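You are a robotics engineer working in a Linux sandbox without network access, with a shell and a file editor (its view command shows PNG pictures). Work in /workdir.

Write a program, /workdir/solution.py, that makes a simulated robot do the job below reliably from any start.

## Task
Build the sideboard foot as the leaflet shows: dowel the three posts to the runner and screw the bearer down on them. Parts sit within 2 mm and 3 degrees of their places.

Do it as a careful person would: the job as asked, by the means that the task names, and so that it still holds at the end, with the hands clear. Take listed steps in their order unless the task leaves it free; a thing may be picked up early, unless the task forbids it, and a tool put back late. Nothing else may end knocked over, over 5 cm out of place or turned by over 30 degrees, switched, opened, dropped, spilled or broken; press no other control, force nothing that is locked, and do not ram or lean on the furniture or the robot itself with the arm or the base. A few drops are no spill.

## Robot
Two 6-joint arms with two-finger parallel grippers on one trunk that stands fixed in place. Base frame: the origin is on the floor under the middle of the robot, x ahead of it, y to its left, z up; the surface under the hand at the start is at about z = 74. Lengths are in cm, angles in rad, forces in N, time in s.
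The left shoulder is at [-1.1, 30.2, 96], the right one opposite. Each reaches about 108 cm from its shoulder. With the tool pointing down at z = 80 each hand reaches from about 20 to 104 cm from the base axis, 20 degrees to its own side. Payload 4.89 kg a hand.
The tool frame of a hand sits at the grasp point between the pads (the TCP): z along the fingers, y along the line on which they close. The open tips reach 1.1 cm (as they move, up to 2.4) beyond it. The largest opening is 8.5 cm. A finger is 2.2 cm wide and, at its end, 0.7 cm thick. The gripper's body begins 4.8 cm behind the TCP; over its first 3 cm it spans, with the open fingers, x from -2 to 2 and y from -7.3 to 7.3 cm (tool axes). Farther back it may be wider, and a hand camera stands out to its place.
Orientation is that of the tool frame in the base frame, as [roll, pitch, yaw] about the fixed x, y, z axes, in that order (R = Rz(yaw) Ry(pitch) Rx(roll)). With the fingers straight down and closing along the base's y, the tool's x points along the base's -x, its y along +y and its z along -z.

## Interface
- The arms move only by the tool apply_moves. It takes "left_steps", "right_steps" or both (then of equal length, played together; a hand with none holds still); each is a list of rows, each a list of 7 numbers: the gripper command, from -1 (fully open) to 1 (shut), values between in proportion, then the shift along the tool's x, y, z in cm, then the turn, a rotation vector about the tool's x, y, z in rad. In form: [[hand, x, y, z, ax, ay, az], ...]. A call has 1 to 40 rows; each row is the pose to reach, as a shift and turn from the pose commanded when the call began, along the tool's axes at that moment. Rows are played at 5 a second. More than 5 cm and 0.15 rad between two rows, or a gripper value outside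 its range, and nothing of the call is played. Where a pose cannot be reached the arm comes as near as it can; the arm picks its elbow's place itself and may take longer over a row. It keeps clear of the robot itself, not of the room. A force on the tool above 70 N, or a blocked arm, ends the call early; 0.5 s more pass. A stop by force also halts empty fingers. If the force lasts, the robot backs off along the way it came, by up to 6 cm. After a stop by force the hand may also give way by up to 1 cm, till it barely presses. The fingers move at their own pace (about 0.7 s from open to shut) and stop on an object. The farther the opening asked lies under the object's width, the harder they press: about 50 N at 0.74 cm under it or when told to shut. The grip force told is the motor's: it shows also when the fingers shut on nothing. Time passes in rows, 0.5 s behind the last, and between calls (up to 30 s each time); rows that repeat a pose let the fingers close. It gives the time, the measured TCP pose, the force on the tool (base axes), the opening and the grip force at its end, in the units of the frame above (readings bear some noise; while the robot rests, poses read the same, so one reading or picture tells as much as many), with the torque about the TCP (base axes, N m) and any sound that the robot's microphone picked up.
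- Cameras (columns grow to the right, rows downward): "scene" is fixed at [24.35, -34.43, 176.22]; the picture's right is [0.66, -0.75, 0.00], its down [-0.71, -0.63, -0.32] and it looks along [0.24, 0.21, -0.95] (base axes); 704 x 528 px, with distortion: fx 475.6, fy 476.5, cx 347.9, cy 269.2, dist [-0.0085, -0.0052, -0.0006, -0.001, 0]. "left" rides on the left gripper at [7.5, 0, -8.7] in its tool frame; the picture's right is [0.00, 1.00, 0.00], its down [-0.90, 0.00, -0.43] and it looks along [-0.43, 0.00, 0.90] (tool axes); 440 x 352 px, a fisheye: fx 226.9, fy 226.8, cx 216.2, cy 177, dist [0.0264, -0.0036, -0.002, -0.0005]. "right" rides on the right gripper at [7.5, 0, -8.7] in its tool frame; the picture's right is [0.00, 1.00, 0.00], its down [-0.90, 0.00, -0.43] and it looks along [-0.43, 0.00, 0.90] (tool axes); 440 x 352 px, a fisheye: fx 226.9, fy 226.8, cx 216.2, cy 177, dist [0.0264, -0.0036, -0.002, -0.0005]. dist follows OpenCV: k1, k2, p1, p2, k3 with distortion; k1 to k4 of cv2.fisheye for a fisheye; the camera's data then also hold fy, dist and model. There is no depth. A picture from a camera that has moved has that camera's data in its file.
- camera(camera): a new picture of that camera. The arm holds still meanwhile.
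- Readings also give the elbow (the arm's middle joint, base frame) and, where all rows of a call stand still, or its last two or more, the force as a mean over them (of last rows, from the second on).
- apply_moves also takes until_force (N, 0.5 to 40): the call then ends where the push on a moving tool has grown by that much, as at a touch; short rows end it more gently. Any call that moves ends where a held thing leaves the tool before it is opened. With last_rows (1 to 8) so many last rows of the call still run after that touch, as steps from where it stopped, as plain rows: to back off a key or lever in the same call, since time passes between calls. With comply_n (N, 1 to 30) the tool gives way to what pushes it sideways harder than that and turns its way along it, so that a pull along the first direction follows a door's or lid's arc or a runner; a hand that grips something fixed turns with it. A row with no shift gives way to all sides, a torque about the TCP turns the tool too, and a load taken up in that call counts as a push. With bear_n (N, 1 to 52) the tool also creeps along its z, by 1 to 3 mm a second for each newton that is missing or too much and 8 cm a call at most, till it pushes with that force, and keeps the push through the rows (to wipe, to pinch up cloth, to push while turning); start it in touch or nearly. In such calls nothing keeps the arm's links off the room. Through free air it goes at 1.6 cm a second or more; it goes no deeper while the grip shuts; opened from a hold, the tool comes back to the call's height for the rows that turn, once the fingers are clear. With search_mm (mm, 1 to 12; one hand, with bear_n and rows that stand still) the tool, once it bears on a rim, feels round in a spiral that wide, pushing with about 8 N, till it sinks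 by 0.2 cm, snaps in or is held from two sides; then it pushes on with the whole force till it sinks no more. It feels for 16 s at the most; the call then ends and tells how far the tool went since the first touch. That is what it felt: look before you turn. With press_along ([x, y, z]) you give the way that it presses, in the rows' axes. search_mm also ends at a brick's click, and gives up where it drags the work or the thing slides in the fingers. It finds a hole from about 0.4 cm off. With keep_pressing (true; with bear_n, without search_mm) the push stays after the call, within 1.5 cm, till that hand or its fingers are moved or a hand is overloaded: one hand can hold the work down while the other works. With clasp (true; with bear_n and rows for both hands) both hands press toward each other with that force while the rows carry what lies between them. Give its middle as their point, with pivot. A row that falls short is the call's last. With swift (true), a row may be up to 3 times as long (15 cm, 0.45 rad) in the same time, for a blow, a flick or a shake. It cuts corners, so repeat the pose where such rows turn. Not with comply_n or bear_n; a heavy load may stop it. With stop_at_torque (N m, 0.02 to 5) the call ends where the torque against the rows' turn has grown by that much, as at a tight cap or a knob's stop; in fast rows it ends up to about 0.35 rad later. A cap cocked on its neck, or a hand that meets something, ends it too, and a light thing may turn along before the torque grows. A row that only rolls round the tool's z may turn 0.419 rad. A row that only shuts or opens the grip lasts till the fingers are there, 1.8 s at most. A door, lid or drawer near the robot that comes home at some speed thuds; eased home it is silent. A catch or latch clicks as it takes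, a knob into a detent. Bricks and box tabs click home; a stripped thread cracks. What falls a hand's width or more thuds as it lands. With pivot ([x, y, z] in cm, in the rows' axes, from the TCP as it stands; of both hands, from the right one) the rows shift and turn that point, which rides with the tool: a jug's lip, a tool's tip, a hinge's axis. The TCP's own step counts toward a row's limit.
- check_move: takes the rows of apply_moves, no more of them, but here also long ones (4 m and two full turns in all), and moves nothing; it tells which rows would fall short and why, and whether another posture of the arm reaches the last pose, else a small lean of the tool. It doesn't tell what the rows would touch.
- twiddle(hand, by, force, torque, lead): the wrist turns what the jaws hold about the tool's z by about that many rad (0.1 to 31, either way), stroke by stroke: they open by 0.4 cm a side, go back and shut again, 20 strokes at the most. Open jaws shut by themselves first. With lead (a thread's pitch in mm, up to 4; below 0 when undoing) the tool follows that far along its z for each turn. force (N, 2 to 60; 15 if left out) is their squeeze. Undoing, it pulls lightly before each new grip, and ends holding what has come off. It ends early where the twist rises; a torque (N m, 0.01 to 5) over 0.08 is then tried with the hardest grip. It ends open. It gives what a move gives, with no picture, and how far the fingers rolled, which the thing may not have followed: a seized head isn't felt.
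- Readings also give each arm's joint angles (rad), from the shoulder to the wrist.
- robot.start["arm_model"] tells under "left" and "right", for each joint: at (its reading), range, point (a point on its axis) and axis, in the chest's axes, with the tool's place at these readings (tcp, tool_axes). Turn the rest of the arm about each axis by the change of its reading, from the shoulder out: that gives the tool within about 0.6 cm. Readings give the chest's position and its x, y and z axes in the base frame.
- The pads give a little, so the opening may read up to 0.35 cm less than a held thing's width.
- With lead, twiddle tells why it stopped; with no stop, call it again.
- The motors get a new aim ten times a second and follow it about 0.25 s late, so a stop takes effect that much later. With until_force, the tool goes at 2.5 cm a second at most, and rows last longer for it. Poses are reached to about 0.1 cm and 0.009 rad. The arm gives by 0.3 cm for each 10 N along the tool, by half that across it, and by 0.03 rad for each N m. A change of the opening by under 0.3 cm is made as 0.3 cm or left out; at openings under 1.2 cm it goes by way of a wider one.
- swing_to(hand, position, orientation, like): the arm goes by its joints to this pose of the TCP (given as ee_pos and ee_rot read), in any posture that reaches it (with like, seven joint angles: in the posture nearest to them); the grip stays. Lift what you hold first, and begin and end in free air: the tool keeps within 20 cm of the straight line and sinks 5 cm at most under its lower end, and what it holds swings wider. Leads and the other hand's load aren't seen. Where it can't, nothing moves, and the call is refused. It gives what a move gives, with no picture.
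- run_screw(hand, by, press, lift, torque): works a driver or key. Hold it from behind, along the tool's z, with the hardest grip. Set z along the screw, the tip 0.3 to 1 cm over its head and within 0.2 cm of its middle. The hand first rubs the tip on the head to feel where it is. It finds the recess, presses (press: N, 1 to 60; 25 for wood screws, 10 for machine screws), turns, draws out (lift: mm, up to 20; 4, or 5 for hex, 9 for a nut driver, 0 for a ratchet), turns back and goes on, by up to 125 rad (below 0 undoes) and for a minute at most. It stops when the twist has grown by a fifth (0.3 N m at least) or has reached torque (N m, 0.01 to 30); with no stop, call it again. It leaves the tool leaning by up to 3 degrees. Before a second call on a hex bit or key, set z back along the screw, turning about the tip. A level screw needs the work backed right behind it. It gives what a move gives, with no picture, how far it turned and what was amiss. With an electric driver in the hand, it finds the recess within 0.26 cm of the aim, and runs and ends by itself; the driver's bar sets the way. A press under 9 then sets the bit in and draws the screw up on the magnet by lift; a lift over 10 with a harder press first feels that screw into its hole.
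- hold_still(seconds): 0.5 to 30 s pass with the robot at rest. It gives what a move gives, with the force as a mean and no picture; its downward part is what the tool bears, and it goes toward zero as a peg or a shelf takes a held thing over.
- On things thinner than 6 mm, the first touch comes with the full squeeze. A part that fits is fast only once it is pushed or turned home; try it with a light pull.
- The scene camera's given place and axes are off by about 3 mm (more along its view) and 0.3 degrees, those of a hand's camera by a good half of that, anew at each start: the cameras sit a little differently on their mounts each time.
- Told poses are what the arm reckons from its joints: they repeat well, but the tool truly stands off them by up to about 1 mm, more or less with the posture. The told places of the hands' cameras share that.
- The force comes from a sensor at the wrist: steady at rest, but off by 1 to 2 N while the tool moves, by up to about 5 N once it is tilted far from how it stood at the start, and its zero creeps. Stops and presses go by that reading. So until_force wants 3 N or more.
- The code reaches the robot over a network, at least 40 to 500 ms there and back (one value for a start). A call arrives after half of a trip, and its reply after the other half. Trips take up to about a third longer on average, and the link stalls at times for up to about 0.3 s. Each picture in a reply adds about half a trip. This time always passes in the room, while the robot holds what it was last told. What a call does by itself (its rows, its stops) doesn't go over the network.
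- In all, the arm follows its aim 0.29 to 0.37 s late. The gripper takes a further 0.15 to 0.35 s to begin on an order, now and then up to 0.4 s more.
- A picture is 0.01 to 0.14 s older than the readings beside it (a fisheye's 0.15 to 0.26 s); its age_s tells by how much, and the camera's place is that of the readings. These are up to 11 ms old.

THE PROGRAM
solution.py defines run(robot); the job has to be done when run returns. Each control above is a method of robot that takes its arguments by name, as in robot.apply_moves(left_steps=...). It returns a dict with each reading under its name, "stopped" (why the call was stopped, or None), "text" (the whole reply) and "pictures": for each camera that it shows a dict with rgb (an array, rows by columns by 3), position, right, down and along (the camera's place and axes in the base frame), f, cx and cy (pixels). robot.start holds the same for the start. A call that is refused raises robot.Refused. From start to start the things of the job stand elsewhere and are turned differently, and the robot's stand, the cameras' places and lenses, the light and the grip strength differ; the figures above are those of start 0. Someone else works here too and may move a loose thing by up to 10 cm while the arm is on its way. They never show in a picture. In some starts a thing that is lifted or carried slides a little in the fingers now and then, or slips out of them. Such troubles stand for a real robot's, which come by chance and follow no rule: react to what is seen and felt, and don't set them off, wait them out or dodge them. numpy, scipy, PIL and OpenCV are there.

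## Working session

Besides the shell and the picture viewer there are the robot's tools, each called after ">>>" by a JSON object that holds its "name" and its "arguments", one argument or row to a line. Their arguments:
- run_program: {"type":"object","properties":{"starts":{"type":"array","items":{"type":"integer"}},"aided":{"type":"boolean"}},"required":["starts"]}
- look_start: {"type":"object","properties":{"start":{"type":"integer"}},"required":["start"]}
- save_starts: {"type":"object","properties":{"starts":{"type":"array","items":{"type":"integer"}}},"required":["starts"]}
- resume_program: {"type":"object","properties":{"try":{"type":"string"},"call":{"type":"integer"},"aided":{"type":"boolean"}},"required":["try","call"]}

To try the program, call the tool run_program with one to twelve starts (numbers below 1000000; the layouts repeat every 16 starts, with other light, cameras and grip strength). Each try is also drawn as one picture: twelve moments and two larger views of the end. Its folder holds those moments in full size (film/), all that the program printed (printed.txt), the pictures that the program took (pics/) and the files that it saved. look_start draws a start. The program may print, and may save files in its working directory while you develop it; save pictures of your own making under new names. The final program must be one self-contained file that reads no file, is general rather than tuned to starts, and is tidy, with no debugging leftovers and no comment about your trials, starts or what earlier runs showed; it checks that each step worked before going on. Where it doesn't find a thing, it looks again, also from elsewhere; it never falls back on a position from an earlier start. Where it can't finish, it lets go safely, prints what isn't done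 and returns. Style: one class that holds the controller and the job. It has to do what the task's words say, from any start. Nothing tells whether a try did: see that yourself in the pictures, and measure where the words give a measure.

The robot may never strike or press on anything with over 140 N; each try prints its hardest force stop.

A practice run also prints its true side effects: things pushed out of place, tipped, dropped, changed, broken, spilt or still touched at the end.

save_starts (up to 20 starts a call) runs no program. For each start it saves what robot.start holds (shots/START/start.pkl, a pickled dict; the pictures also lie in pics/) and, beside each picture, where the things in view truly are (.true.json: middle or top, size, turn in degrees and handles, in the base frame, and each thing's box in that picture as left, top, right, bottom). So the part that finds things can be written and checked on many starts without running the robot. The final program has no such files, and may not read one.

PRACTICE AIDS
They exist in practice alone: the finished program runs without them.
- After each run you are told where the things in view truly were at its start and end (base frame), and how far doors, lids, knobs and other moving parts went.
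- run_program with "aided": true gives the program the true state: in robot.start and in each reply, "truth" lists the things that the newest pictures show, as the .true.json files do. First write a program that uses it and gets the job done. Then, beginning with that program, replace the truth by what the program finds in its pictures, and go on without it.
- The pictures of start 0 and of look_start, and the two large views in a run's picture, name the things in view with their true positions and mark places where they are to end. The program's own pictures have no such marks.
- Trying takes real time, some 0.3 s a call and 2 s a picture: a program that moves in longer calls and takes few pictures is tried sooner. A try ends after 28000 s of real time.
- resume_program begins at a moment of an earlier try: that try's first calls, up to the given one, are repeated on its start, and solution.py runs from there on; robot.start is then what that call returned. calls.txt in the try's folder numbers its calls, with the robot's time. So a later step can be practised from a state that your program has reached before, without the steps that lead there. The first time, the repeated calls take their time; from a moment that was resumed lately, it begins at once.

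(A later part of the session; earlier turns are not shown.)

```bash
cd /workdir && sed -n 1,420p dev/b_job.py
```

```text
# ---------------------------------------------------------------------------------------- the job

HANDS = ('left', 'right')
OTHER = {'left': 'right', 'right': 'left'}
OPEN = 8.5
FLIP = np.diag([-1.0, 1.0, -1.0, 1.0])
QUARTERS = (0, np.pi / 2, np.pi, -np.pi / 2)
SURVEY = (((54, 2, 108), (40, -40, 106)), ((68, 20, 108), (64, -36, 108)), ((40, 26, 106), (40, -12, 106)))
PARKING = {'left': (48, 42, 106), 'right': (52, -52, 110)}
MEETING = pose((37, 6, 90)) @ FLIP @ pose(turn=(np.pi / 4, 0, 0))   # the left hand's pose for handing over
SLOTS = tuple(product((-4.5, -1.5, 1.5, 4.5), (-1.5, 1.5)))
STATIONS = (('left', WIDE, -12.5, (-14.1, -10.9)), ('middle', NARROW, 0.0, (0.0,)), ('right', WIDE, 12.5, (10.9, 14.1)))
RUNNER_TOP = BENCH + 2.6
DOWEL_TOP = RUNNER_TOP + 1.4
POST_TOP = RUNNER_TOP + 6.0
BEARER_TOP = POST_TOP + 1.8
SCREW_HEAD = BENCH + 4.75
SCREW_HANG = 4.1                         # how far a screw hangs down from the bit
DRIVER_TOP = BENCH + 22.45
BLOCK_TOP = BENCH + 7.0
BIT = pose((0, 0, -16.62))               # the tip of the bit in the driver's frame
PANEL, TILT_PER_CM = 6.31, 0.053         # the driver's dark panel: its length, and the tilt that seems to add 1 cm
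NUDGES = (0.0, 0.25, -0.25, 0.5, -0.5)   # offsets of the bit for one attempt after another
SAG = 3.0                                # how far a load may slide down in the fingers
TIPPING = 0.96                           # the hand's lean as it grips a post to tip it
SIDE_PITCHES = np.radians([38, 44, 50])  # the hand's slopes for reaching under the bearer


class Trouble(Exception):
    """A step cannot be finished."""


class Astray(Exception):
    """The thing that is named has left the fingers, or cannot be seen or gripped where it should be."""


def pointing_down(point, yaw=0.0):
    """The tool pose with the fingers straight down; at yaw 0 the camera is on the robot's side."""
    return upright(*point, yaw) @ FLIP


def heading(tool):
    return np.arctan2(-tool[0, 1], tool[1, 1])


def raised(frame, height):
    return pose((0, 0, height)) @ frame


def at_height(frame, z):
    return raised(frame, z - frame[2, 3])


def between(start, goal, stride):
    """Poses along the straight way from start to goal, close enough for rows."""
    shift, turn = goal[:3, 3] - start[:3, 3], turn_of(inverse(start) @ goal)
    count = int(max(1, np.ceil(np.linalg.norm(shift) / stride), np.ceil(np.linalg.norm(turn) / 0.13)))
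    return [pose(share * shift) @ start @ pose(turn=share * turn) for share in np.arange(1, count + 1) / count]


def lattice(low, high):
    """Points spread over a box."""
    return np.array(list(product(*[np.linspace(a, b, int((b - a) / 2) + 2) for a, b in zip(low, high)])))


def hand_points(width):
    """Points all over the gripper, its camera and the wrist, in the tool frame."""
    fingers = np.vstack([lattice(*box) for box in finger_boxes(width)])
    return np.vstack([fingers, fingers * (1, -1, 1), lattice((4, -2, -12), (9.5, 2, -8)),
                      lattice((-4, -4, -26), (4, 4, -9))])


def gap(points, things):
    """The least distance from the points to the things."""
    outside = [np.abs(carry(inverse(thing.frame), points)) - np.divide(thing.part.size, 2) for thing in things]
    return min((np.linalg.norm(np.maximum(each, 0), axis=-1).min() for each in outside), default=np.inf)


def laid_down(part, frame, spot):
    """The pose square on the bench at a spot with the same face up; a post that lies points along the spot's x."""
    there = inverse(spot) @ frame
    up = np.argmax(np.abs(there[2, :3]))
    ahead = 2 if up != 2 else np.argmax(np.abs(there[0, :2]))
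    square = pose((0, 0, part.size[up] / 2))
    for row, axis in ((2, up), (0, ahead)):
        square[row, :3] = np.copysign(1, there[row, axis]) * np.eye(3)[axis]
    square[1, :3] = np.cross(square[2, :3], square[0, :3])
    return spot @ square


class FootBuilder:
    """The controller of both arms and the job that they do."""

    def __init__(self, robot):
        self.robot = robot
        self.reading = robot.start
        self.aim = {hand: self.tool(hand) for hand in HANDS}
        self.opening = dict.fromkeys(HANDS, OPEN)
        self.mount = {hand: np.eye(4) for hand in HANDS}
        self.held = dict.fromkeys(HANDS)
        self.things, self.posts, self.dowel_slots, self.screw_slots = [], [], [], []
        self.runner = self.bearer = self.block = self.stand = self.driver = None
        self.clearance = self.panel_offset = None
        self.hang = 0.0

    # ------------------------------------------------------------------------------------ moving

    def tool(self, hand):
        return pose(self.reading[f'{hand}_ee_pos'],
                    Rotation.from_euler('xyz', self.reading[f'{hand}_ee_rot']).as_rotvec())

    def height(self, hand):
        return self.reading[f'{hand}_ee_pos'][2]

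    def width(self, hand):
        return self.reading[f'{hand}_width']

    def push(self, hand):
        return self.reading[f'{hand}_ft_force'][2]

    def rows(self, hand, way):
        grip = 1 - 2 * self.opening[hand] / OPEN
        steps = [inverse(self.aim[hand]) @ goal for goal in way]
        return [[grip, *step[:3, 3].tolist(), *turn_of(step).tolist()] for step in steps]

    def play(self, ways, **options):
        """Leads the hands through their lists of poses; True if they were stopped or fell short."""
        length, stopped = max(map(len, ways.values())), False
        for first in range(0, length, 22):
            stretch = {hand: [way[min(k, len(way) - 1)] for k in range(first, min(first + 22, length))]
                       for hand, way in ways.items()}
            self.reading = self.robot.apply_moves(**{f'{hand}_steps': self.rows(hand, way)
                                                     for hand, way in stretch.items()}, **options)
            for hand, way in stretch.items():
                went = np.linalg.norm(way[-1][:3, 3] - self.aim[hand][:3, 3]) > 1
                off = np.abs(way[-1][:3, 3] - self.tool(hand)[:3, 3]).max()
                askew = np.linalg.norm(turn_of(inverse(way[-1]) @ self.tool(hand)))
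                stopped = stopped or bool(self.reading['stopped']) or \
                    ('out of reach' in self.reading['text'] and (off > 0.3 or askew > 0.02))
                lagging = went and off > 0.13 and self.push(hand) < 5
                self.aim[hand] = self.tool(hand) if stopped or lagging else way[-1]
            self.check_loads()
            if stopped:
                break
        return stopped

    def check_loads(self):
        for hand, load in self.held.items():
            if load and self.width(hand) < load.width - 0.4:
                self.held[hand], load.frame = None, self.tool(hand) @ load.in_hand
                self.jaws(hand, OPEN)
                print(f'The {load.part.name} has slipped out of the fingers.')
                raise Astray(load)

    def way(self, hand, goals, stride=4.0, rest=0):
        poses = [self.aim[hand]]
        for goal in goals:
            poses += between(poses[-1], goal, stride)
        return poses[1:] + poses[-1:] * rest

    def move(self, hand, *goals, stride=4.0, rest=0, **options):
        return self.play({hand: self.way(hand, goals, stride, rest)}, **options)

    def lift(self, hand, height, stride=2.0, rest=0):
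        self.move(hand, raised(self.aim[hand], height), stride=stride, rest=rest)

    def rise(self, hand, z):
        """Goes straight up to this height, also out of a hard push."""
        for _ in range(3):
            if not self.move(hand, at_height(self.aim[hand], z), stride=2):
                break

    def lower(self, hand, z, force, stride=0.25):
        """Goes straight down to this height, or until the push has grown by this force; True at a touch."""
        return self.move(hand, at_height(self.aim[hand], z), stride=stride, until_force=force)

    def jaws(self, hand, opening):
        self.opening[hand] = opening
        self.play({hand: [self.aim[hand]] * 3})
        return self.width(hand)

    def settle(self, hand, goal, reach=0.0):
        """Brings the point at this reach along the tool to its goal as closely as the arm can."""
        point = (0, 0, reach)
        for _ in range(4):
            shift = carry(goal, point) - carry(self.tool(hand), point)
            turn = turn_of(goal @ inverse(self.tool(hand)))
            if np.abs(shift[:2]).max() < 0.055 and np.abs(turn).max() < 0.009:
                break
            turned = pose(turn=turn * (np.abs(turn) > 0.005)) @ self.aim[hand]
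            turned[:3, 3] += carry(self.aim[hand], point) - carry(turned, point) + shift * (0.8, 0.8, 0)
            self.move(hand, turned, rest=1)

    def standing(self, *without):
        return [thing for thing in self.things if thing not in without and thing not in self.held.values()]

    def room(self, hand, tools, *without):
        """How near the hand and its load, which may sag, come to the things on the bench at these poses."""
        points = hand_points(self.opening[hand])
        load = self.held[hand]
        if load:
            size = np.array(load.part.size)
            body = carry(load.in_hand, lattice(-size / 2, size / 2))
            if load is self.driver:
                body = np.vstack([body, carry(load.in_hand, lattice((0, 0, -21), (0, 0, 0)))])
            points = np.vstack([points, body, body + (0, 0, SAG / 2), body + (0, 0, SAG)])
        return gap(np.vstack([carry(tool, points) for tool in tools]), self.standing(*without))

    def travel(self, hand, goal, rest=2):
        """Goes up, across at the lowest clear height, and down to the goal; True if it gets there."""
        start = self.aim[hand]
        middle = pointing_down((start[:3, 3] + goal[:3, 3]) / 2, (heading(start) + heading(goal)) / 2)
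        for z in np.arange(max(start[2, 3], goal[2, 3]), 130, 1.5):
            first, second, third = (at_height(each, z) for each in (start, middle, goal))
            if self.room(hand, between(first, second, 2) + between(second, third, 2)) > 1.5:
                break
        stops = [first] * bool(z > start[2, 3] + 0.1) + [second, third] + [goal] * bool(z > goal[2, 3] + 0.1)
        self.move(hand, *stops, rest=rest)
        return np.linalg.norm(self.tool(hand)[:3, 3] - goal[:3, 3]) < 1

    def park(self, hand):
        if np.linalg.norm(self.aim[hand][:3, 3] - PARKING[hand]) > 1:
            self.travel(hand, pointing_down(PARKING[hand]), rest=0)

    def reaches(self, hand, *goals):
        return 'fall short' not in self.robot.check_move(**{f'{hand}_steps': self.rows(hand, goals)})['text']

    def hand_for(self, point, hand):
        """Makes way for this hand to reach down to a point, or for the other one if it is too near the shoulder."""
        self.park(OTHER[hand])
        if self.reaches(hand, pointing_down([*point[:2], 106]), pointing_down(point - (0.3, 0, 0.3))):
            return hand
        self.park(hand)
        return OTHER[hand]

    def grasp(self, hand, frame, turns, *without):
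        """The tool pose at a frame, turned against it by one of these angles so that the hand has room."""
        yaws = sorted((wrap(yaw_of(frame) + turn) for turn in turns), key=abs)
        tools = [pointing_down(frame[:3, 3], yaw) for yaw in yaws if abs(yaw) < 2.2]
        return max(tools, key=lambda tool: min(2.0, self.room(hand, [tool, raised(tool, 7)], *without)))

    def close_on(self, hand, grasp, width):
        """Goes down to a grasp and shuts the fingers; backs off again unless they hold something this wide."""
        opening = self.opening[hand]
        if self.travel(hand, raised(grasp, 5.5), rest=1) and not self.lower(hand, grasp[2, 3], 8, 0.5):
            self.settle(hand, grasp, 1.0)
            if -0.35 < self.jaws(hand, 0) - width < 0.3:
                return True
            self.jaws(hand, opening)
        self.move(hand, raised(grasp, 7), stride=2)
        return False

    def hold(self, hand, thing, in_hand):
        thing.in_hand, thing.width, self.held[hand] = in_hand, self.width(hand), thing

    def let_go(self, hand, opening):
        thing, self.held[hand] = self.held[hand], None
        self.jaws(hand, opening)
        return thing

    def press(self, hand, top, force):
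        """Presses with the shut fingers till what is under them is down at this height; True if it is."""
        self.jaws(hand, 0)
        self.lower(hand, top + 2.0, 6, 0.3)
        for _ in range(6):
            if self.push(hand) > force - 4 or self.height(hand) < top + 1.9:
                break
            self.lift(hand, -0.036 * (force - self.push(hand)), stride=0.4, rest=1)
        reached = self.height(hand) - 2.3
        self.rise(hand, reached + 6)
        return abs(reached - top - 0.03) < 0.17

    # ------------------------------------------------------------------------------------ looking

    def look(self, hand):
        view = make_view(self.robot.camera(camera=hand)['pictures'][hand], self.width(hand), self.mount[hand])
        view.hand = hand
        return view

    def view_from(self, hand, goal):
        while self.room(hand, [goal]) < 1.5:
            goal = raised(goal, 1.5)
        self.travel(hand, goal)
        return self.look(hand)

    def loads(self, *without):
        return [Thing(load.part, self.tool(hand) @ load.in_hand)
                for hand, load in self.held.items() if load and load not in without]

    def fit_thing(self, thing, views, **options):
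        """Fits a known thing in views that other things may partly cover."""
        return fit(views, thing, others=self.standing(thing, *thing.riders) + self.loads(thing), **options)

    def search(self, views, parts, count, area):
        """The things of these kinds that the views show, best first."""
        found = []
        for part in parts:
            for start in candidates(views, part, BENCH + part.size[2], count, area):
                seen = fit(views, Thing(part, start), reaches=(5, 4, 2.5, 2))
                if seen.quality > 0.5 and len(seen.marks) >= 0.75 * len(part.marks) * (part.layer == 'solid'):
                    found.append(seen)
        return sorted(found, key=lambda seen: -seen.quality)

    def stands_free(self, part, frame, *without):
        inside = carry(frame, lattice(*np.outer((-0.4, 0.4), part.size)))
        return gap(inside, self.standing(*without)) > 0

    def adopt(self, found):
        """Takes the first of the found things that stands clear of the known ones, if there is one."""
        for seen in found:
            if self.stands_free(seen.part, seen.frame):
                self.things.append(Thing(seen.part, seen.frame))
                return self.things[-1]
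        return None

    def watch(self, thing, hand, viewpoint, good=0.7):
        """Measures a thing from a viewpoint that depends on its place, and follows it if it has been moved."""
        for _ in range(4):
            view = self.view_from(hand, viewpoint())
            seen = best(self.fit_thing(thing, [view], reaches=reaches) for reaches in (COARSE, FINE))
            if seen.quality < good:
                self.find_again(thing, hand)
                continue
            shift = np.linalg.norm(seen.frame[:2, 3] - thing.frame[:2, 3])
            thing.put(seen.frame)
            if shift < 0.7:
                return view
        raise Astray(thing)

    def look_around(self, hand, x, y):
        views = []
        for ahead, aside in ((4, -11), (14, 0), (4, 11), (-4, 0)):
            z = 118 if self.held[hand] is self.driver else 102
            views.append(self.view_from(hand, pointing_down((np.clip(x + ahead, 34, 68), y + aside, z))))
            views[-1].usable = mask_for(views[-1], self.loads())
        return views

    def find_again(self, thing, hand):
        """Searches round the place where a thing was."""
        x, y = thing.frame[:2, 3]
        views = self.look_around(hand, x, y)
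        reach = 16 + thing.part.size[0] / 2
        before, fits = thing.frame, []
        for start in candidates(views, thing.part, thing.top(), 6, (x - reach, x + reach, y - reach, y + reach)):
            thing.put(upright(*start[:3, 3], yaw_of(before) + wrap(yaw_of(start) - yaw_of(before), np.pi)))
            seen = self.fit_thing(thing, views, reaches=(6, 4, 2.5, 2))
            near = np.linalg.norm(seen.frame[:2, 3] - (x, y)) < 16
            if near and self.stands_free(thing.part, seen.frame, thing, *thing.riders):
                fits.append(seen)
        thing.put(best(fits).frame if fits else before)

    def hole_in(self, thing, x, view):
        """The middle of a hole in the top of a thing, and whether the view shows it open."""
        place = np.array([x, 0, thing.part.size[2] / 2 - COUNTERSINK * (thing is self.bearer)])
        pixel, darkness = find_mark(view, view.usable, thing.frame, place, thing.part.mark_radius, 0.6)
        expected = carry(thing.frame, place)
        if darkness and darkness > 0.33 * thing.part.mark_radius:
            return cast(view, pixel, expected[2]), True
        return expected, False

    def measure_load(self, hand, slides=(0, 0.7, 1.4, 2.1, 2.8, 3.5, -0.7)):
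        """Takes a picture and corrects the held part's pose for its sliding and tilting between the pads."""
        load, view, fits = self.held[hand], self.look(hand), []
        slack = (((0.1, 0.01, 0.5), (0, 0.05, 0)) @ np.abs(load.in_hand[:3, :3]).round()).ravel()
        for slide in slides:
            start = self.tool(hand) @ pose((0, 0, slide)) @ load.in_hand
            fits.append(fit([view], Thing(load.part, start), slack, reaches=(4, 4, 2.5, 2, 2)))
            if fits[-1].quality > 0.85:
                break
        load.in_hand = inverse(self.tool(hand)) @ best(fits).frame

    # ------------------------------------------------------------------------------------ finding

    def survey(self):
        """Looks over the bench, from new places and more widely each time, till all parts and tools are found."""
        def zone(right, left):
            return (*AREA[:2], max(AREA[2], right - widen), min(AREA[3], left + widen))

        self.play({hand: self.way(hand, [at_height(self.aim[hand], 108)]) for hand in HANDS})
        for shift, widen in (((0, 0, 0), 0), ((5, -6, -2), 0), ((-4, 6, 2), 10), ((4, 4, 4), 100)):
            views = []
            for places in SURVEY:
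                self.play({hand: self.way(hand, [pointing_down(np.add(place, shift))], rest=2)
                           for hand, place in zip(HANDS, places)})
                views += [self.look(hand) for hand in HANDS]
            boards = self.search(views, [RUNNER, BEARER], 4, zone(-40, 20))
            self.runner = self.runner or self.adopt(seen for seen in boards if seen.part is RUNNER)
            self.bearer = self.bearer or self.adopt(seen for seen in boards if seen.part is BEARER and self.runner)
            blocks = (fit_block(views, spot) for spot in driver_spots(views, 3))
            self.block = self.block or self.adopt(seen for seen in blocks if seen.quality > 0.45)
            stands = self.search(views, [STAND], 5, zone(-66, 0))
            self.stand = self.stand or self.adopt(seen for seen in stands if seen.quality > 0.6)
            posts = self.search(views, [WIDE, NARROW], 6, zone(-5, 40))
            self.posts += filter(None, [self.adopt(posts) for _ in range(3 - len(self.posts))])
            if self.runner and self.bearer and self.block and self.stand and len(self.posts) == 3:
                self.driver = Thing(DRIVER, self.driver_seat())
                self.block.riders = [self.driver, Thing(HAND_DRIVER, self.block.spot(DRIVER_SEAT, 0, 87.3))]
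                self.things += self.block.riders
                self.clearance = clutter_map(views, self.things)
                return views
        raise Trouble('not all parts and tools are found')

    def driver_seat(self):
        return self.block.spot(-DRIVER_SEAT, 0, DRIVER_TOP - DRIVER.size[2] / 2)

    def over_runner(self, x, z, turn=0.0):
        return pointing_down(self.runner.spot(x, 0, z)[:3, 3], yaw_of(self.runner.frame) + np.pi / 2 + turn)

    def overlook(self, thing):
        """The tool pose from which the camera sees all of a long thing from straight above."""
        return self.grasp('left', thing.spot(0, 0, max(thing.top(), BENCH + 8) + 9), QUARTERS[1::2]) @ pose((-5, 0, 0))

    def calibrate_camera(self, hand):
        for _ in range(3):
            views = [self.watch(self.runner, hand, lambda: self.over_runner(0, 86), 0.5)]
            views += [self.view_from(hand, self.over_runner(-7, z, turn))
                      for z, turn in ((86, 1.1), (86, -1.1), (108, -1.1), (108, 1.1))]
            error, frame, misfits = calibrate(views, self.runner.frame)
```

```bash
cd /workdir && sed -n 420,780p dev/b_job.py
```

```text
            error, frame, misfits = calibrate(views, self.runner.frame)
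            if len(misfits) >= 14 and misfits.std() < 0.4:
                self.mount[hand] = error
                return self.runner.put(frame)
        raise Trouble(f'the {hand} camera cannot be calibrated')

    def sort_posts(self, overview):
        """Tells the narrow post from the wide ones."""
        for view in overview:
            view.frame = view.told @ self.mount[view.hand]
        for post in self.posts:
            views = [self.view_from('left', pointing_down([*post.frame[:2, 3], 88]))]
            views += [view for view in overview if np.linalg.norm(view.frame[:2, 3] - post.frame[:2, 3]) < 30]
            seen = best(fit(views, Thing(part, post.frame @ pose(turn=(0, 0, turn))), reaches=(8, 6, 4, 2.5, 2))
                        for part in (WIDE, NARROW) for turn in (0, np.pi / 2))
            post.part, post.frame = seen.part, seen.frame
        if [post.part is NARROW for post in self.posts].count(True) != 1:
            raise Trouble('the posts cannot be told apart')

    def sort_slots(self):
        """Tells the stand's dowels from its screws by their colour."""
        def viewpoint(ahead=-2, aside=2.5):
            return self.grasp('right', self.stand.spot(0, 0, 87), QUARTERS[1::2]) @ pose((ahead, aside, 0))

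        views = [self.watch(self.stand, 'right', viewpoint, 0.55), self.view_from('right', viewpoint(-2, -2.5)),
                 self.view_from('right', viewpoint(-5, 0))]
        self.stand.put(self.fit_thing(self.stand, views).frame)
        order = sorted(SLOTS, key=partial(slot_yellowness, views, self.stand.frame))
        self.screw_slots, self.dowel_slots = sorted(order[:3]), sorted(order[3:])

    def find_parts(self):
        overview = self.survey()
        self.park('right')
        self.calibrate_camera('left')
        self.sort_posts(overview)
        self.park('left')
        self.calibrate_camera('right')
        self.sort_slots()

    # ------------------------------------------------------------------------------------ dowels

    def take_dowel(self):
        """Draws a dowel out of the stand; tells with which hand."""
        slot = self.dowel_slots[0]

        def grasp():
            return self.grasp(hand, self.stand.spot(*slot, 80.6), QUARTERS, self.stand)

        for _ in range(4):
            hand = self.hand_for(self.stand.spot(*slot, 80.6)[:3, 3], 'right')
            self.opening[hand] = 2.4
            self.watch(self.stand, hand, lambda: raised(grasp(), 6) @ pose((-2, 0, 0)), 0.55)
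            if self.close_on(hand, grasp(), DOWEL.size[0]):
                place = upright(*self.stand.spot(*self.dowel_slots.pop(0), 77.8)[:3, 3], heading(self.tool(hand)))
                in_hand = inverse(self.tool(hand)) @ place
                in_hand[1, 3] = 0
                self.hold(hand, Thing(DOWEL, place), in_hand)
                self.lift(hand, 2, stride=0.5)
                self.lift(hand, 2)
                return hand
        raise Trouble('no dowel comes out of the stand')

    def insert_dowel(self, hand, x):
        def goal():
            tool = self.grasp(hand, self.runner.spot(x, 0, RUNNER_TOP + 4.6), np.arange(0, 6, np.pi / 6), self.runner)
            return tool @ pose((-self.held[hand].in_hand[0, 3], 0, 0))

        for _ in range(3):
            self.watch(self.runner, hand, lambda: at_height(goal(), 85) @ pose((-2, 0, 0)))
            self.travel(hand, goal(), rest=1)
            self.settle(hand, goal(), 4.3)
            self.lower(hand, RUNNER_TOP + 2.8, 15, 0.15)
            if self.height(hand) < RUNNER_TOP + 3.9:
                self.let_go(hand, 2.4)
                self.runner.holes.remove(x)
                return self.rise(hand, 82.5)
        raise Trouble('the dowel does not go into its hole')

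    def set_dowel(self, x):
        hand = self.take_dowel()
        self.insert_dowel(hand, x)
        if not any(self.press(hand, DOWEL_TOP, force) for force in (48, 60)):
            raise Trouble('the dowel does not go home')

    # ------------------------------------------------------------------------------------ posts

    def take_post(self, post):
        """Lifts a post by its ends; tells with which hand."""
        def grasp():
            return self.grasp(hand, raised(post.frame, 0.7), QUARTERS[1::2], post)

        for _ in range(4):
            hand = self.hand_for(raised(post.frame, 0.7)[:3, 3], 'left')
            self.opening[hand] = post.part.size[0] + 2.0
            self.watch(post, hand, lambda: raised(grasp(), 8))
            if self.close_on(hand, grasp(), post.part.size[0]):
                self.hold(hand, post, inverse(grasp()) @ post.frame)
                self.lift(hand, 3, stride=1.5, rest=2)
                return hand
        raise Astray(post)

    def insert_post(self, hand, post, x):
        def goal():
            seats = [self.runner.spot(x, 0, DOWEL_TOP + 3.3) @ pose(turn=(0, 0, turn)) for turn in (0, np.pi)]
            return min((seat @ inverse(post.in_hand) for seat in seats), key=lambda tool: abs(heading(tool)))

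        for _ in range(3):
            self.watch(self.runner, hand, lambda: self.over_runner(x, 87) @ pose((-4, 0, 0)))
            self.measure_load(hand)
            self.move(hand, raised(goal(), 1), goal(), stride=2, rest=1)
            self.settle(hand, goal(), 4.0)
            self.lower(hand, goal()[2, 3] - 1.9, 22, 0.15)
            self.measure_load(hand)
            if (self.tool(hand) @ post.in_hand)[2, 3] < DOWEL_TOP + 2.7:
                self.let_go(hand, post.part.size[0] + 2.0)
                post.frame = self.runner.spot(x, 0, POST_TOP - 3)
                self.runner.riders.append(post)
                return self.rise(hand, 87.0)
            self.lift(hand, 3, rest=2)
        raise Trouble(f'the {post.part.name} does not go onto its dowels')

    def set_post(self, part, x):
        post = min((post for post in self.posts if post.part is part and post not in self.runner.riders),
                   key=lambda post: np.linalg.norm(post.frame[:2, 3] - self.runner.spot(x, 0, 0)[:2, 3]))
        hand = self.take_post(post)
        self.insert_post(hand, post, x)
        if not any(self.press(hand, POST_TOP, force) for force in (64 if part is WIDE else 48, 66)):
            raise Trouble(f'the {part.name} does not go home')

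    # ------------------------------------------------------------------------------------ a fallen post

    def fit_tumbled(self, thing, views, starts):
        thing.holes, fits = [], []
        for thing.frame in starts:
            fits.append(self.fit_thing(thing, views, slack=TUMBLED, reaches=(7, 5, 3, 2.5, 2)))
        thing.holes, thing.frame = list(thing.part.marks), best(fits).frame
        return best(fits).quality

    def inspect_post(self, post):
        """Measures how a post lies and, if an end is up, which; False if it is not where it was thought."""
        self.park('right')
        over = [*post.frame[:2, 3], post.top() + 8]
        views = [self.view_from('left', pointing_down(over, yaw)) for yaw in (1.3, 0, -1.3)]
        swaps = [pose(turn=turn) for turn in (*np.eye(3) * np.pi / 2, *np.outer((0, 1, -1), (1.2092,) * 3))]
        quality = self.fit_tumbled(post, views, [post.frame @ swap for swap in swaps])
        if post.frame[2, 2] < 0:
            post.frame = post.frame @ FLIP
        if post.frame[2, 2] > 0.9 and foot_darkness(views, post) > 0.3:
            post.frame = post.frame @ FLIP
        return quality > 0.7

    def find_fallen(self, thing):
        poses = stretched_poses if thing is self.bearer else tumbled_poses
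        inspect = self.inspect_bearer if thing is self.bearer else self.inspect_post
        self.park('right')
        x, y = thing.frame[:2, 3]
        for ahead, aside in ((0, 0), (0, 14), (8, -6), (-8, 6), (0, -16)):
            views = self.look_around('left', x + ahead, y + aside)
            for starts in poses(views, thing.part, (x + ahead, y + aside), self.standing(thing), self.clearance):
                if self.fit_tumbled(thing, views, starts) > 0.5 and self.stands_free(thing.part, thing.frame, thing) \
                        and inspect(thing):
                    return
        raise Trouble(f'the fallen {thing.part.name} is not found')

    def clear_spot(self, post):
        """The place and direction on the bench with the most room for tipping a post."""
        def tools(spot):
            return [raised(spot, 2.5) @ FLIP @ pose(turn=(0, lean, 0)) for lean in (TIPPING, 0, TIPPING - np.pi / 2)]

        def room(spot):
            points = np.vstack([carry(tool, body) for tool in tools(spot)])
            beyond = np.maximum(points[:, :2], (spot[0, 3], -np.inf))
            least = min(3.0, gap(points, self.standing(post)), self.clearance(beyond).min())
            return least - 0.02 * np.linalg.norm(spot[:2, 3] - post.frame[:2, 3]) - 0.2 * abs(yaw_of(spot))

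        body = np.vstack([hand_points(7.5), lattice((-6, -6, -30), (6, 6, -20))[::3]])
        shoulder = self.robot.start['arm_model']['left']['point'][0][:2]
        places = [place for place in product(range(28, 72, 2), range(-14, 34, 2))
                  if min(self.clearance(place), gap([(*place, BENCH + 1)], self.standing(post))) > 5
                  and np.linalg.norm(np.subtract(place, shoulder)) > 34]
        spots = [upright(*place, BENCH, yaw) for place, yaw in product(places, np.linspace(-2, 2, 9))]
        for spot in sorted(spots, key=room, reverse=True)[:150]:
            if self.reaches('left', raised(tools(spot)[1], 15), *tools(spot)):
                return spot
        raise Trouble(f'there is no room to stand the {post.part.name} up')

    def fetching_grasp(self, hand, post, goal):
        """The grasp from above, on any two faces of a post, that leaves the hand most room."""
        options = []
        for axis, side, back in product(range(3), (1, -1), (0.9, 2.0)):
            across = side * post.frame[:3, axis]
            level = pointing_down(post.frame[:3, 3], np.arctan2(-across[0], across[1]))
            grasp = level @ pose(turn=(-np.arcsin(across[2]), 0, 0)) @ pose((0, 0, -back))
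            twist = max(abs(heading(grasp)), abs(heading(goal @ inverse(post.frame) @ grasp)))
            if abs(across[2]) < 0.6:
                self.opening[hand] = post.part.size[axis] + 1.8
                room = min(0.8, self.room(hand, [raised(grasp, z) for z in (0, 2, 4, 6)], post))
                options.append((room - 0.2 * back - 0.5 * abs(across[2]) - 0.03 * twist - (twist > 2.4), grasp))
        return max(options, key=lambda option: option[0])[1]

    def shift_post(self, hand, post, grasp, goal):
        in_hand = inverse(grasp) @ post.frame
        width = np.abs(in_hand[1, :3]) @ post.part.size
        self.opening[hand] = width + 1.8
        if self.close_on(hand, grasp, width):
            self.hold(hand, post, in_hand)
            self.lift(hand, 4.5)
            self.travel(hand, raised(goal @ inverse(in_hand), 4.5), rest=1)
            self.lower(hand, self.height(hand) - 5, 5, 0.3)
            self.let_go(hand, width + 1.8).frame = goal
            self.lift(hand, 8)

    def tip_post(self, post, spot):
        """Gives a post that rests at a spot a quarter turn about the spot's y."""
        axes = (inverse(spot) @ post.frame)[:2, :3]
        ahead, aside = axes[:, np.argmax(np.abs(axes[0]))]
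        level = pointing_down(post.frame[:3, 3], yaw_of(spot) + np.arctan(aside / ahead))
        tipped = pose(turn=-np.pi / 2 * level[:3, 1]) @ post.frame
        grasp = level @ pose(turn=(0, TIPPING, 0)) @ pose((0, 0, -1.2))
        self.shift_post('left', post, grasp, laid_down(post.part, tipped, spot))

    def stand_up(self, post):
        """Finds a fallen post and tips it, a quarter turn at a time, till it stands on its foot."""
        self.find_fallen(post)
        spot = None
        for _ in range(7):
            flat = post.corners()[:, 2].min() < BENCH + 0.4 and np.abs(post.frame[2, :3]).max() > 0.995
            grasp = self.grasp('left', raised(post.frame, 0.7), QUARTERS[1::2], post)
            if flat and post.frame[2, 2] > 0.9 and (spot is not None or self.room('left', [grasp], post) > 0.8):
                post.frame = post.spot(0, 0, BENCH + 3)
                return
            spot = self.clear_spot(post) if spot is None else spot
            there = inverse(spot) @ post.frame
            if abs(there[2, 2]) < 0.9 and there[0, 2] < 0:
                post.frame, there = post.frame @ FLIP, there @ FLIP
            if flat and np.linalg.norm(there[:2, 3]) < 2 and max(there[0, 2], -there[2, 2]) > 0.95:
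                self.tip_post(post, spot)
            else:
                hand = self.hand_for(raised(post.frame, 0.9)[:3, 3], 'left')
                ready = laid_down(post.part, post.frame, spot)
                self.shift_post(hand, post, self.fetching_grasp(hand, post, ready), ready)
            if not self.inspect_post(post):
                self.find_fallen(post)
        raise Trouble(f'the fallen {post.part.name} cannot be stood up')

    # ------------------------------------------------------------------------------------ bearer

    def take_bearer(self):
        bearer = self.bearer
        self.opening['left'] = 7.5
        for _ in range(4):
            self.watch(bearer, 'left', partial(self.overlook, bearer), 0.6)
            yaws = [wrap(yaw_of(bearer.frame) + turn) for turn in (0, np.pi)]
            grasp = pointing_down(carry(bearer.frame, (0, 0, 1.4)), max(yaw for yaw in yaws if yaw < 2.4))
            if self.close_on('left', grasp, BEARER.size[1]):
                if 0.0 in self.fit_thing(bearer, [self.look('left')], reaches=FINE).marks:
                    self.hold('left', bearer, inverse(grasp) @ bearer.frame)
                    return self.lift('left', 1.5)
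                self.jaws('left', 7.5)
        raise Astray(bearer)

    def beside_runner(self):
        """A free place for the bearer on the robot's side of the runner."""
        side = np.sign(inverse(self.runner.frame)[1, 3])
        body = lattice(*np.outer((-0.5, 0.5), BEARER.size))
        spots = [self.runner.spot(x, 11 * side, BENCH + 0.9) for x in (0, -3, -6, -9)]
        return max(spots, key=lambda spot: min(2.5, gap(carry(spot, body), self.standing(self.bearer))))

    def lay_bearer(self):
        """Carries the bearer low from the bench's edge to the runner, and only there up onto the posts."""
        bearer = self.bearer

        def holding_at(place):
            return max((place @ pose(turn=(0, 0, turn)) @ inverse(bearer.in_hand) for turn in (0, np.pi)), key=heading)

        def goal():
            return holding_at(self.runner.spot(0, 0, BEARER_TOP - 0.9))

        if bearer.frame[0, 3] < self.beside_runner()[0, 3] - 1:
            self.travel('left', raised(holding_at(self.beside_runner()), 1.5), rest=0)
        for _ in range(3):
            self.move('left', at_height(self.aim['left'], goal()[2, 3] + 2.5), raised(goal(), 2.5))
            touched = self.lower('left', goal()[2, 3] + 0.8, 5, 0.4)
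            if not touched:
                self.settle('left', raised(goal(), 0.8))
            if touched or self.lower('left', goal()[2, 3] - 0.6, 5, 0.12):
                self.let_go('left', 7.5).frame = self.runner.spot(0, 0, BEARER_TOP - 0.9)
                return self.lift('left', 5)
            self.watch(self.runner, 'left', lambda: goal() @ pose((0, 8, -5)), 0.6)
        raise Trouble('the bearer does not come to rest on the posts')

    def set_bearer(self):
        self.park('right')
        self.watch(self.runner, 'left', partial(self.overlook, self.runner))
        holes = np.outer(BEARER.marks, (1, 0, 0))
        for allowed in (0.11, 0.13, 0.15, 0.17):
            self.take_bearer()
            self.lay_bearer()
            self.watch(self.bearer, 'left', partial(self.overlook, self.bearer), 0.6)
            if np.abs(carry(inverse(self.runner.frame) @ self.bearer.frame, holes) - holes)[:, :2].max() < allowed:
                return self.runner.riders.append(self.bearer)
        raise Trouble('the bearer does not lie true on the posts')

    # ------------------------------------------------------------------------------------ a fallen bearer

    def inspect_bearer(self, bearer):
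        """Measures how the bearer lies and, if a broad face is up, which; False if it is not where it was thought."""
        self.park('right')
        over = self.overlook(bearer)
        views = [self.view_from('left', over @ pose(shift)) for shift in ((5, -9, 0), (-7, 0, 0), (5, 9, 0))]
        if self.fit_tumbled(bearer, views, [bearer.frame @ pose(turn=(roll, 0, 0)) for roll in (0, 0.3, -0.3)]) < 0.6:
            return False
        if abs(bearer.frame[2, 2]) > 0.7:
            bearer.frame = bearer.frame @ (FLIP if bearer.frame[2, 2] < 0 else np.eye(4))
            close = self.grasp('left', bearer.spot(0, 0, bearer.top() + 4), QUARTERS)
            view = self.view_from('left', close @ pose((-3, 0, 0)))
            bearer.frame = self.fit_thing(bearer, [view], slack=(0.3, 0.3, 0, 0, 0, 0), reaches=FINE).frame
            if sink_contrast(view, bearer) < 0.13:
                bearer.frame = bearer.frame @ FLIP
        return True

    def bearer_grips(self, offsets):
        """Tool poses in the bearer's frame: across its width and across its thickness, at offsets along it."""
        backs = (1.4, 2.2, 1.4, 2.2)
        return [pose(turn=(0, end, 0)) @ pose(turn=(quarter * np.pi / 2, 0, 0)) @ pose((offset, 0, -backs[quarter]))
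                for end, quarter, offset in product((0, np.pi), range(4), offsets)]

    def open_for(self, hand, part, grip):
        """Opens the hand for a grip on a part; tells the part's width there."""
        width = np.abs(grip[:3, 1]) @ part.size
        self.opening[hand] = width + 1.8
        return width

    def drag_bearer(self):
        """Draws the bearer away from the runner under the finger tips."""
        away = self.runner.frame[:3, 1] * np.sign((inverse(self.runner.frame) @ self.bearer.frame)[1, 3])
        self.opening['left'] = 0
        tool = self.grasp('left', self.bearer.spot(0, 0, self.bearer.top() + 2.4), QUARTERS, self.bearer)
        self.travel('left', raised(tool, 2))
        if self.lower('left', BENCH + 3, 5):
            self.move('left', pose(6 * away) @ self.aim['left'], stride=0.7, bear_n=10)
            self.aim['left'] = self.tool('left')
        self.lift('left', 6)
        self.bearer.frame = pose(6 * away) @ self.bearer.frame

    def hand_over(self, grip):
        """Passes the left hand's load to the right one, which takes it at this grip in the load's frame."""
        load = self.held['left']
        self.travel('left', MEETING)
        self.measure_load('left', slides=(0, 0.7, 1.4))
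        goal = self.tool('left') @ load.in_hand @ grip
        width = self.open_for('right', load.part, grip)
        self.travel('right', goal @ pose((0, 0, -9)))
        if self.move('right', goal, stride=0.6, until_force=8) or abs(self.jaws('right', 0) - width) > 0.35:
            raise Trouble(f'the {load.part.name} cannot be handed over')
        self.let_go('left', load.width + 1.8)
        self.hold('right', load, inverse(grip))
        self.move('left', MEETING @ pose((0, 0, -9)), stride=2)
        self.park('left')

    def shift_bearer(self, grip):
```

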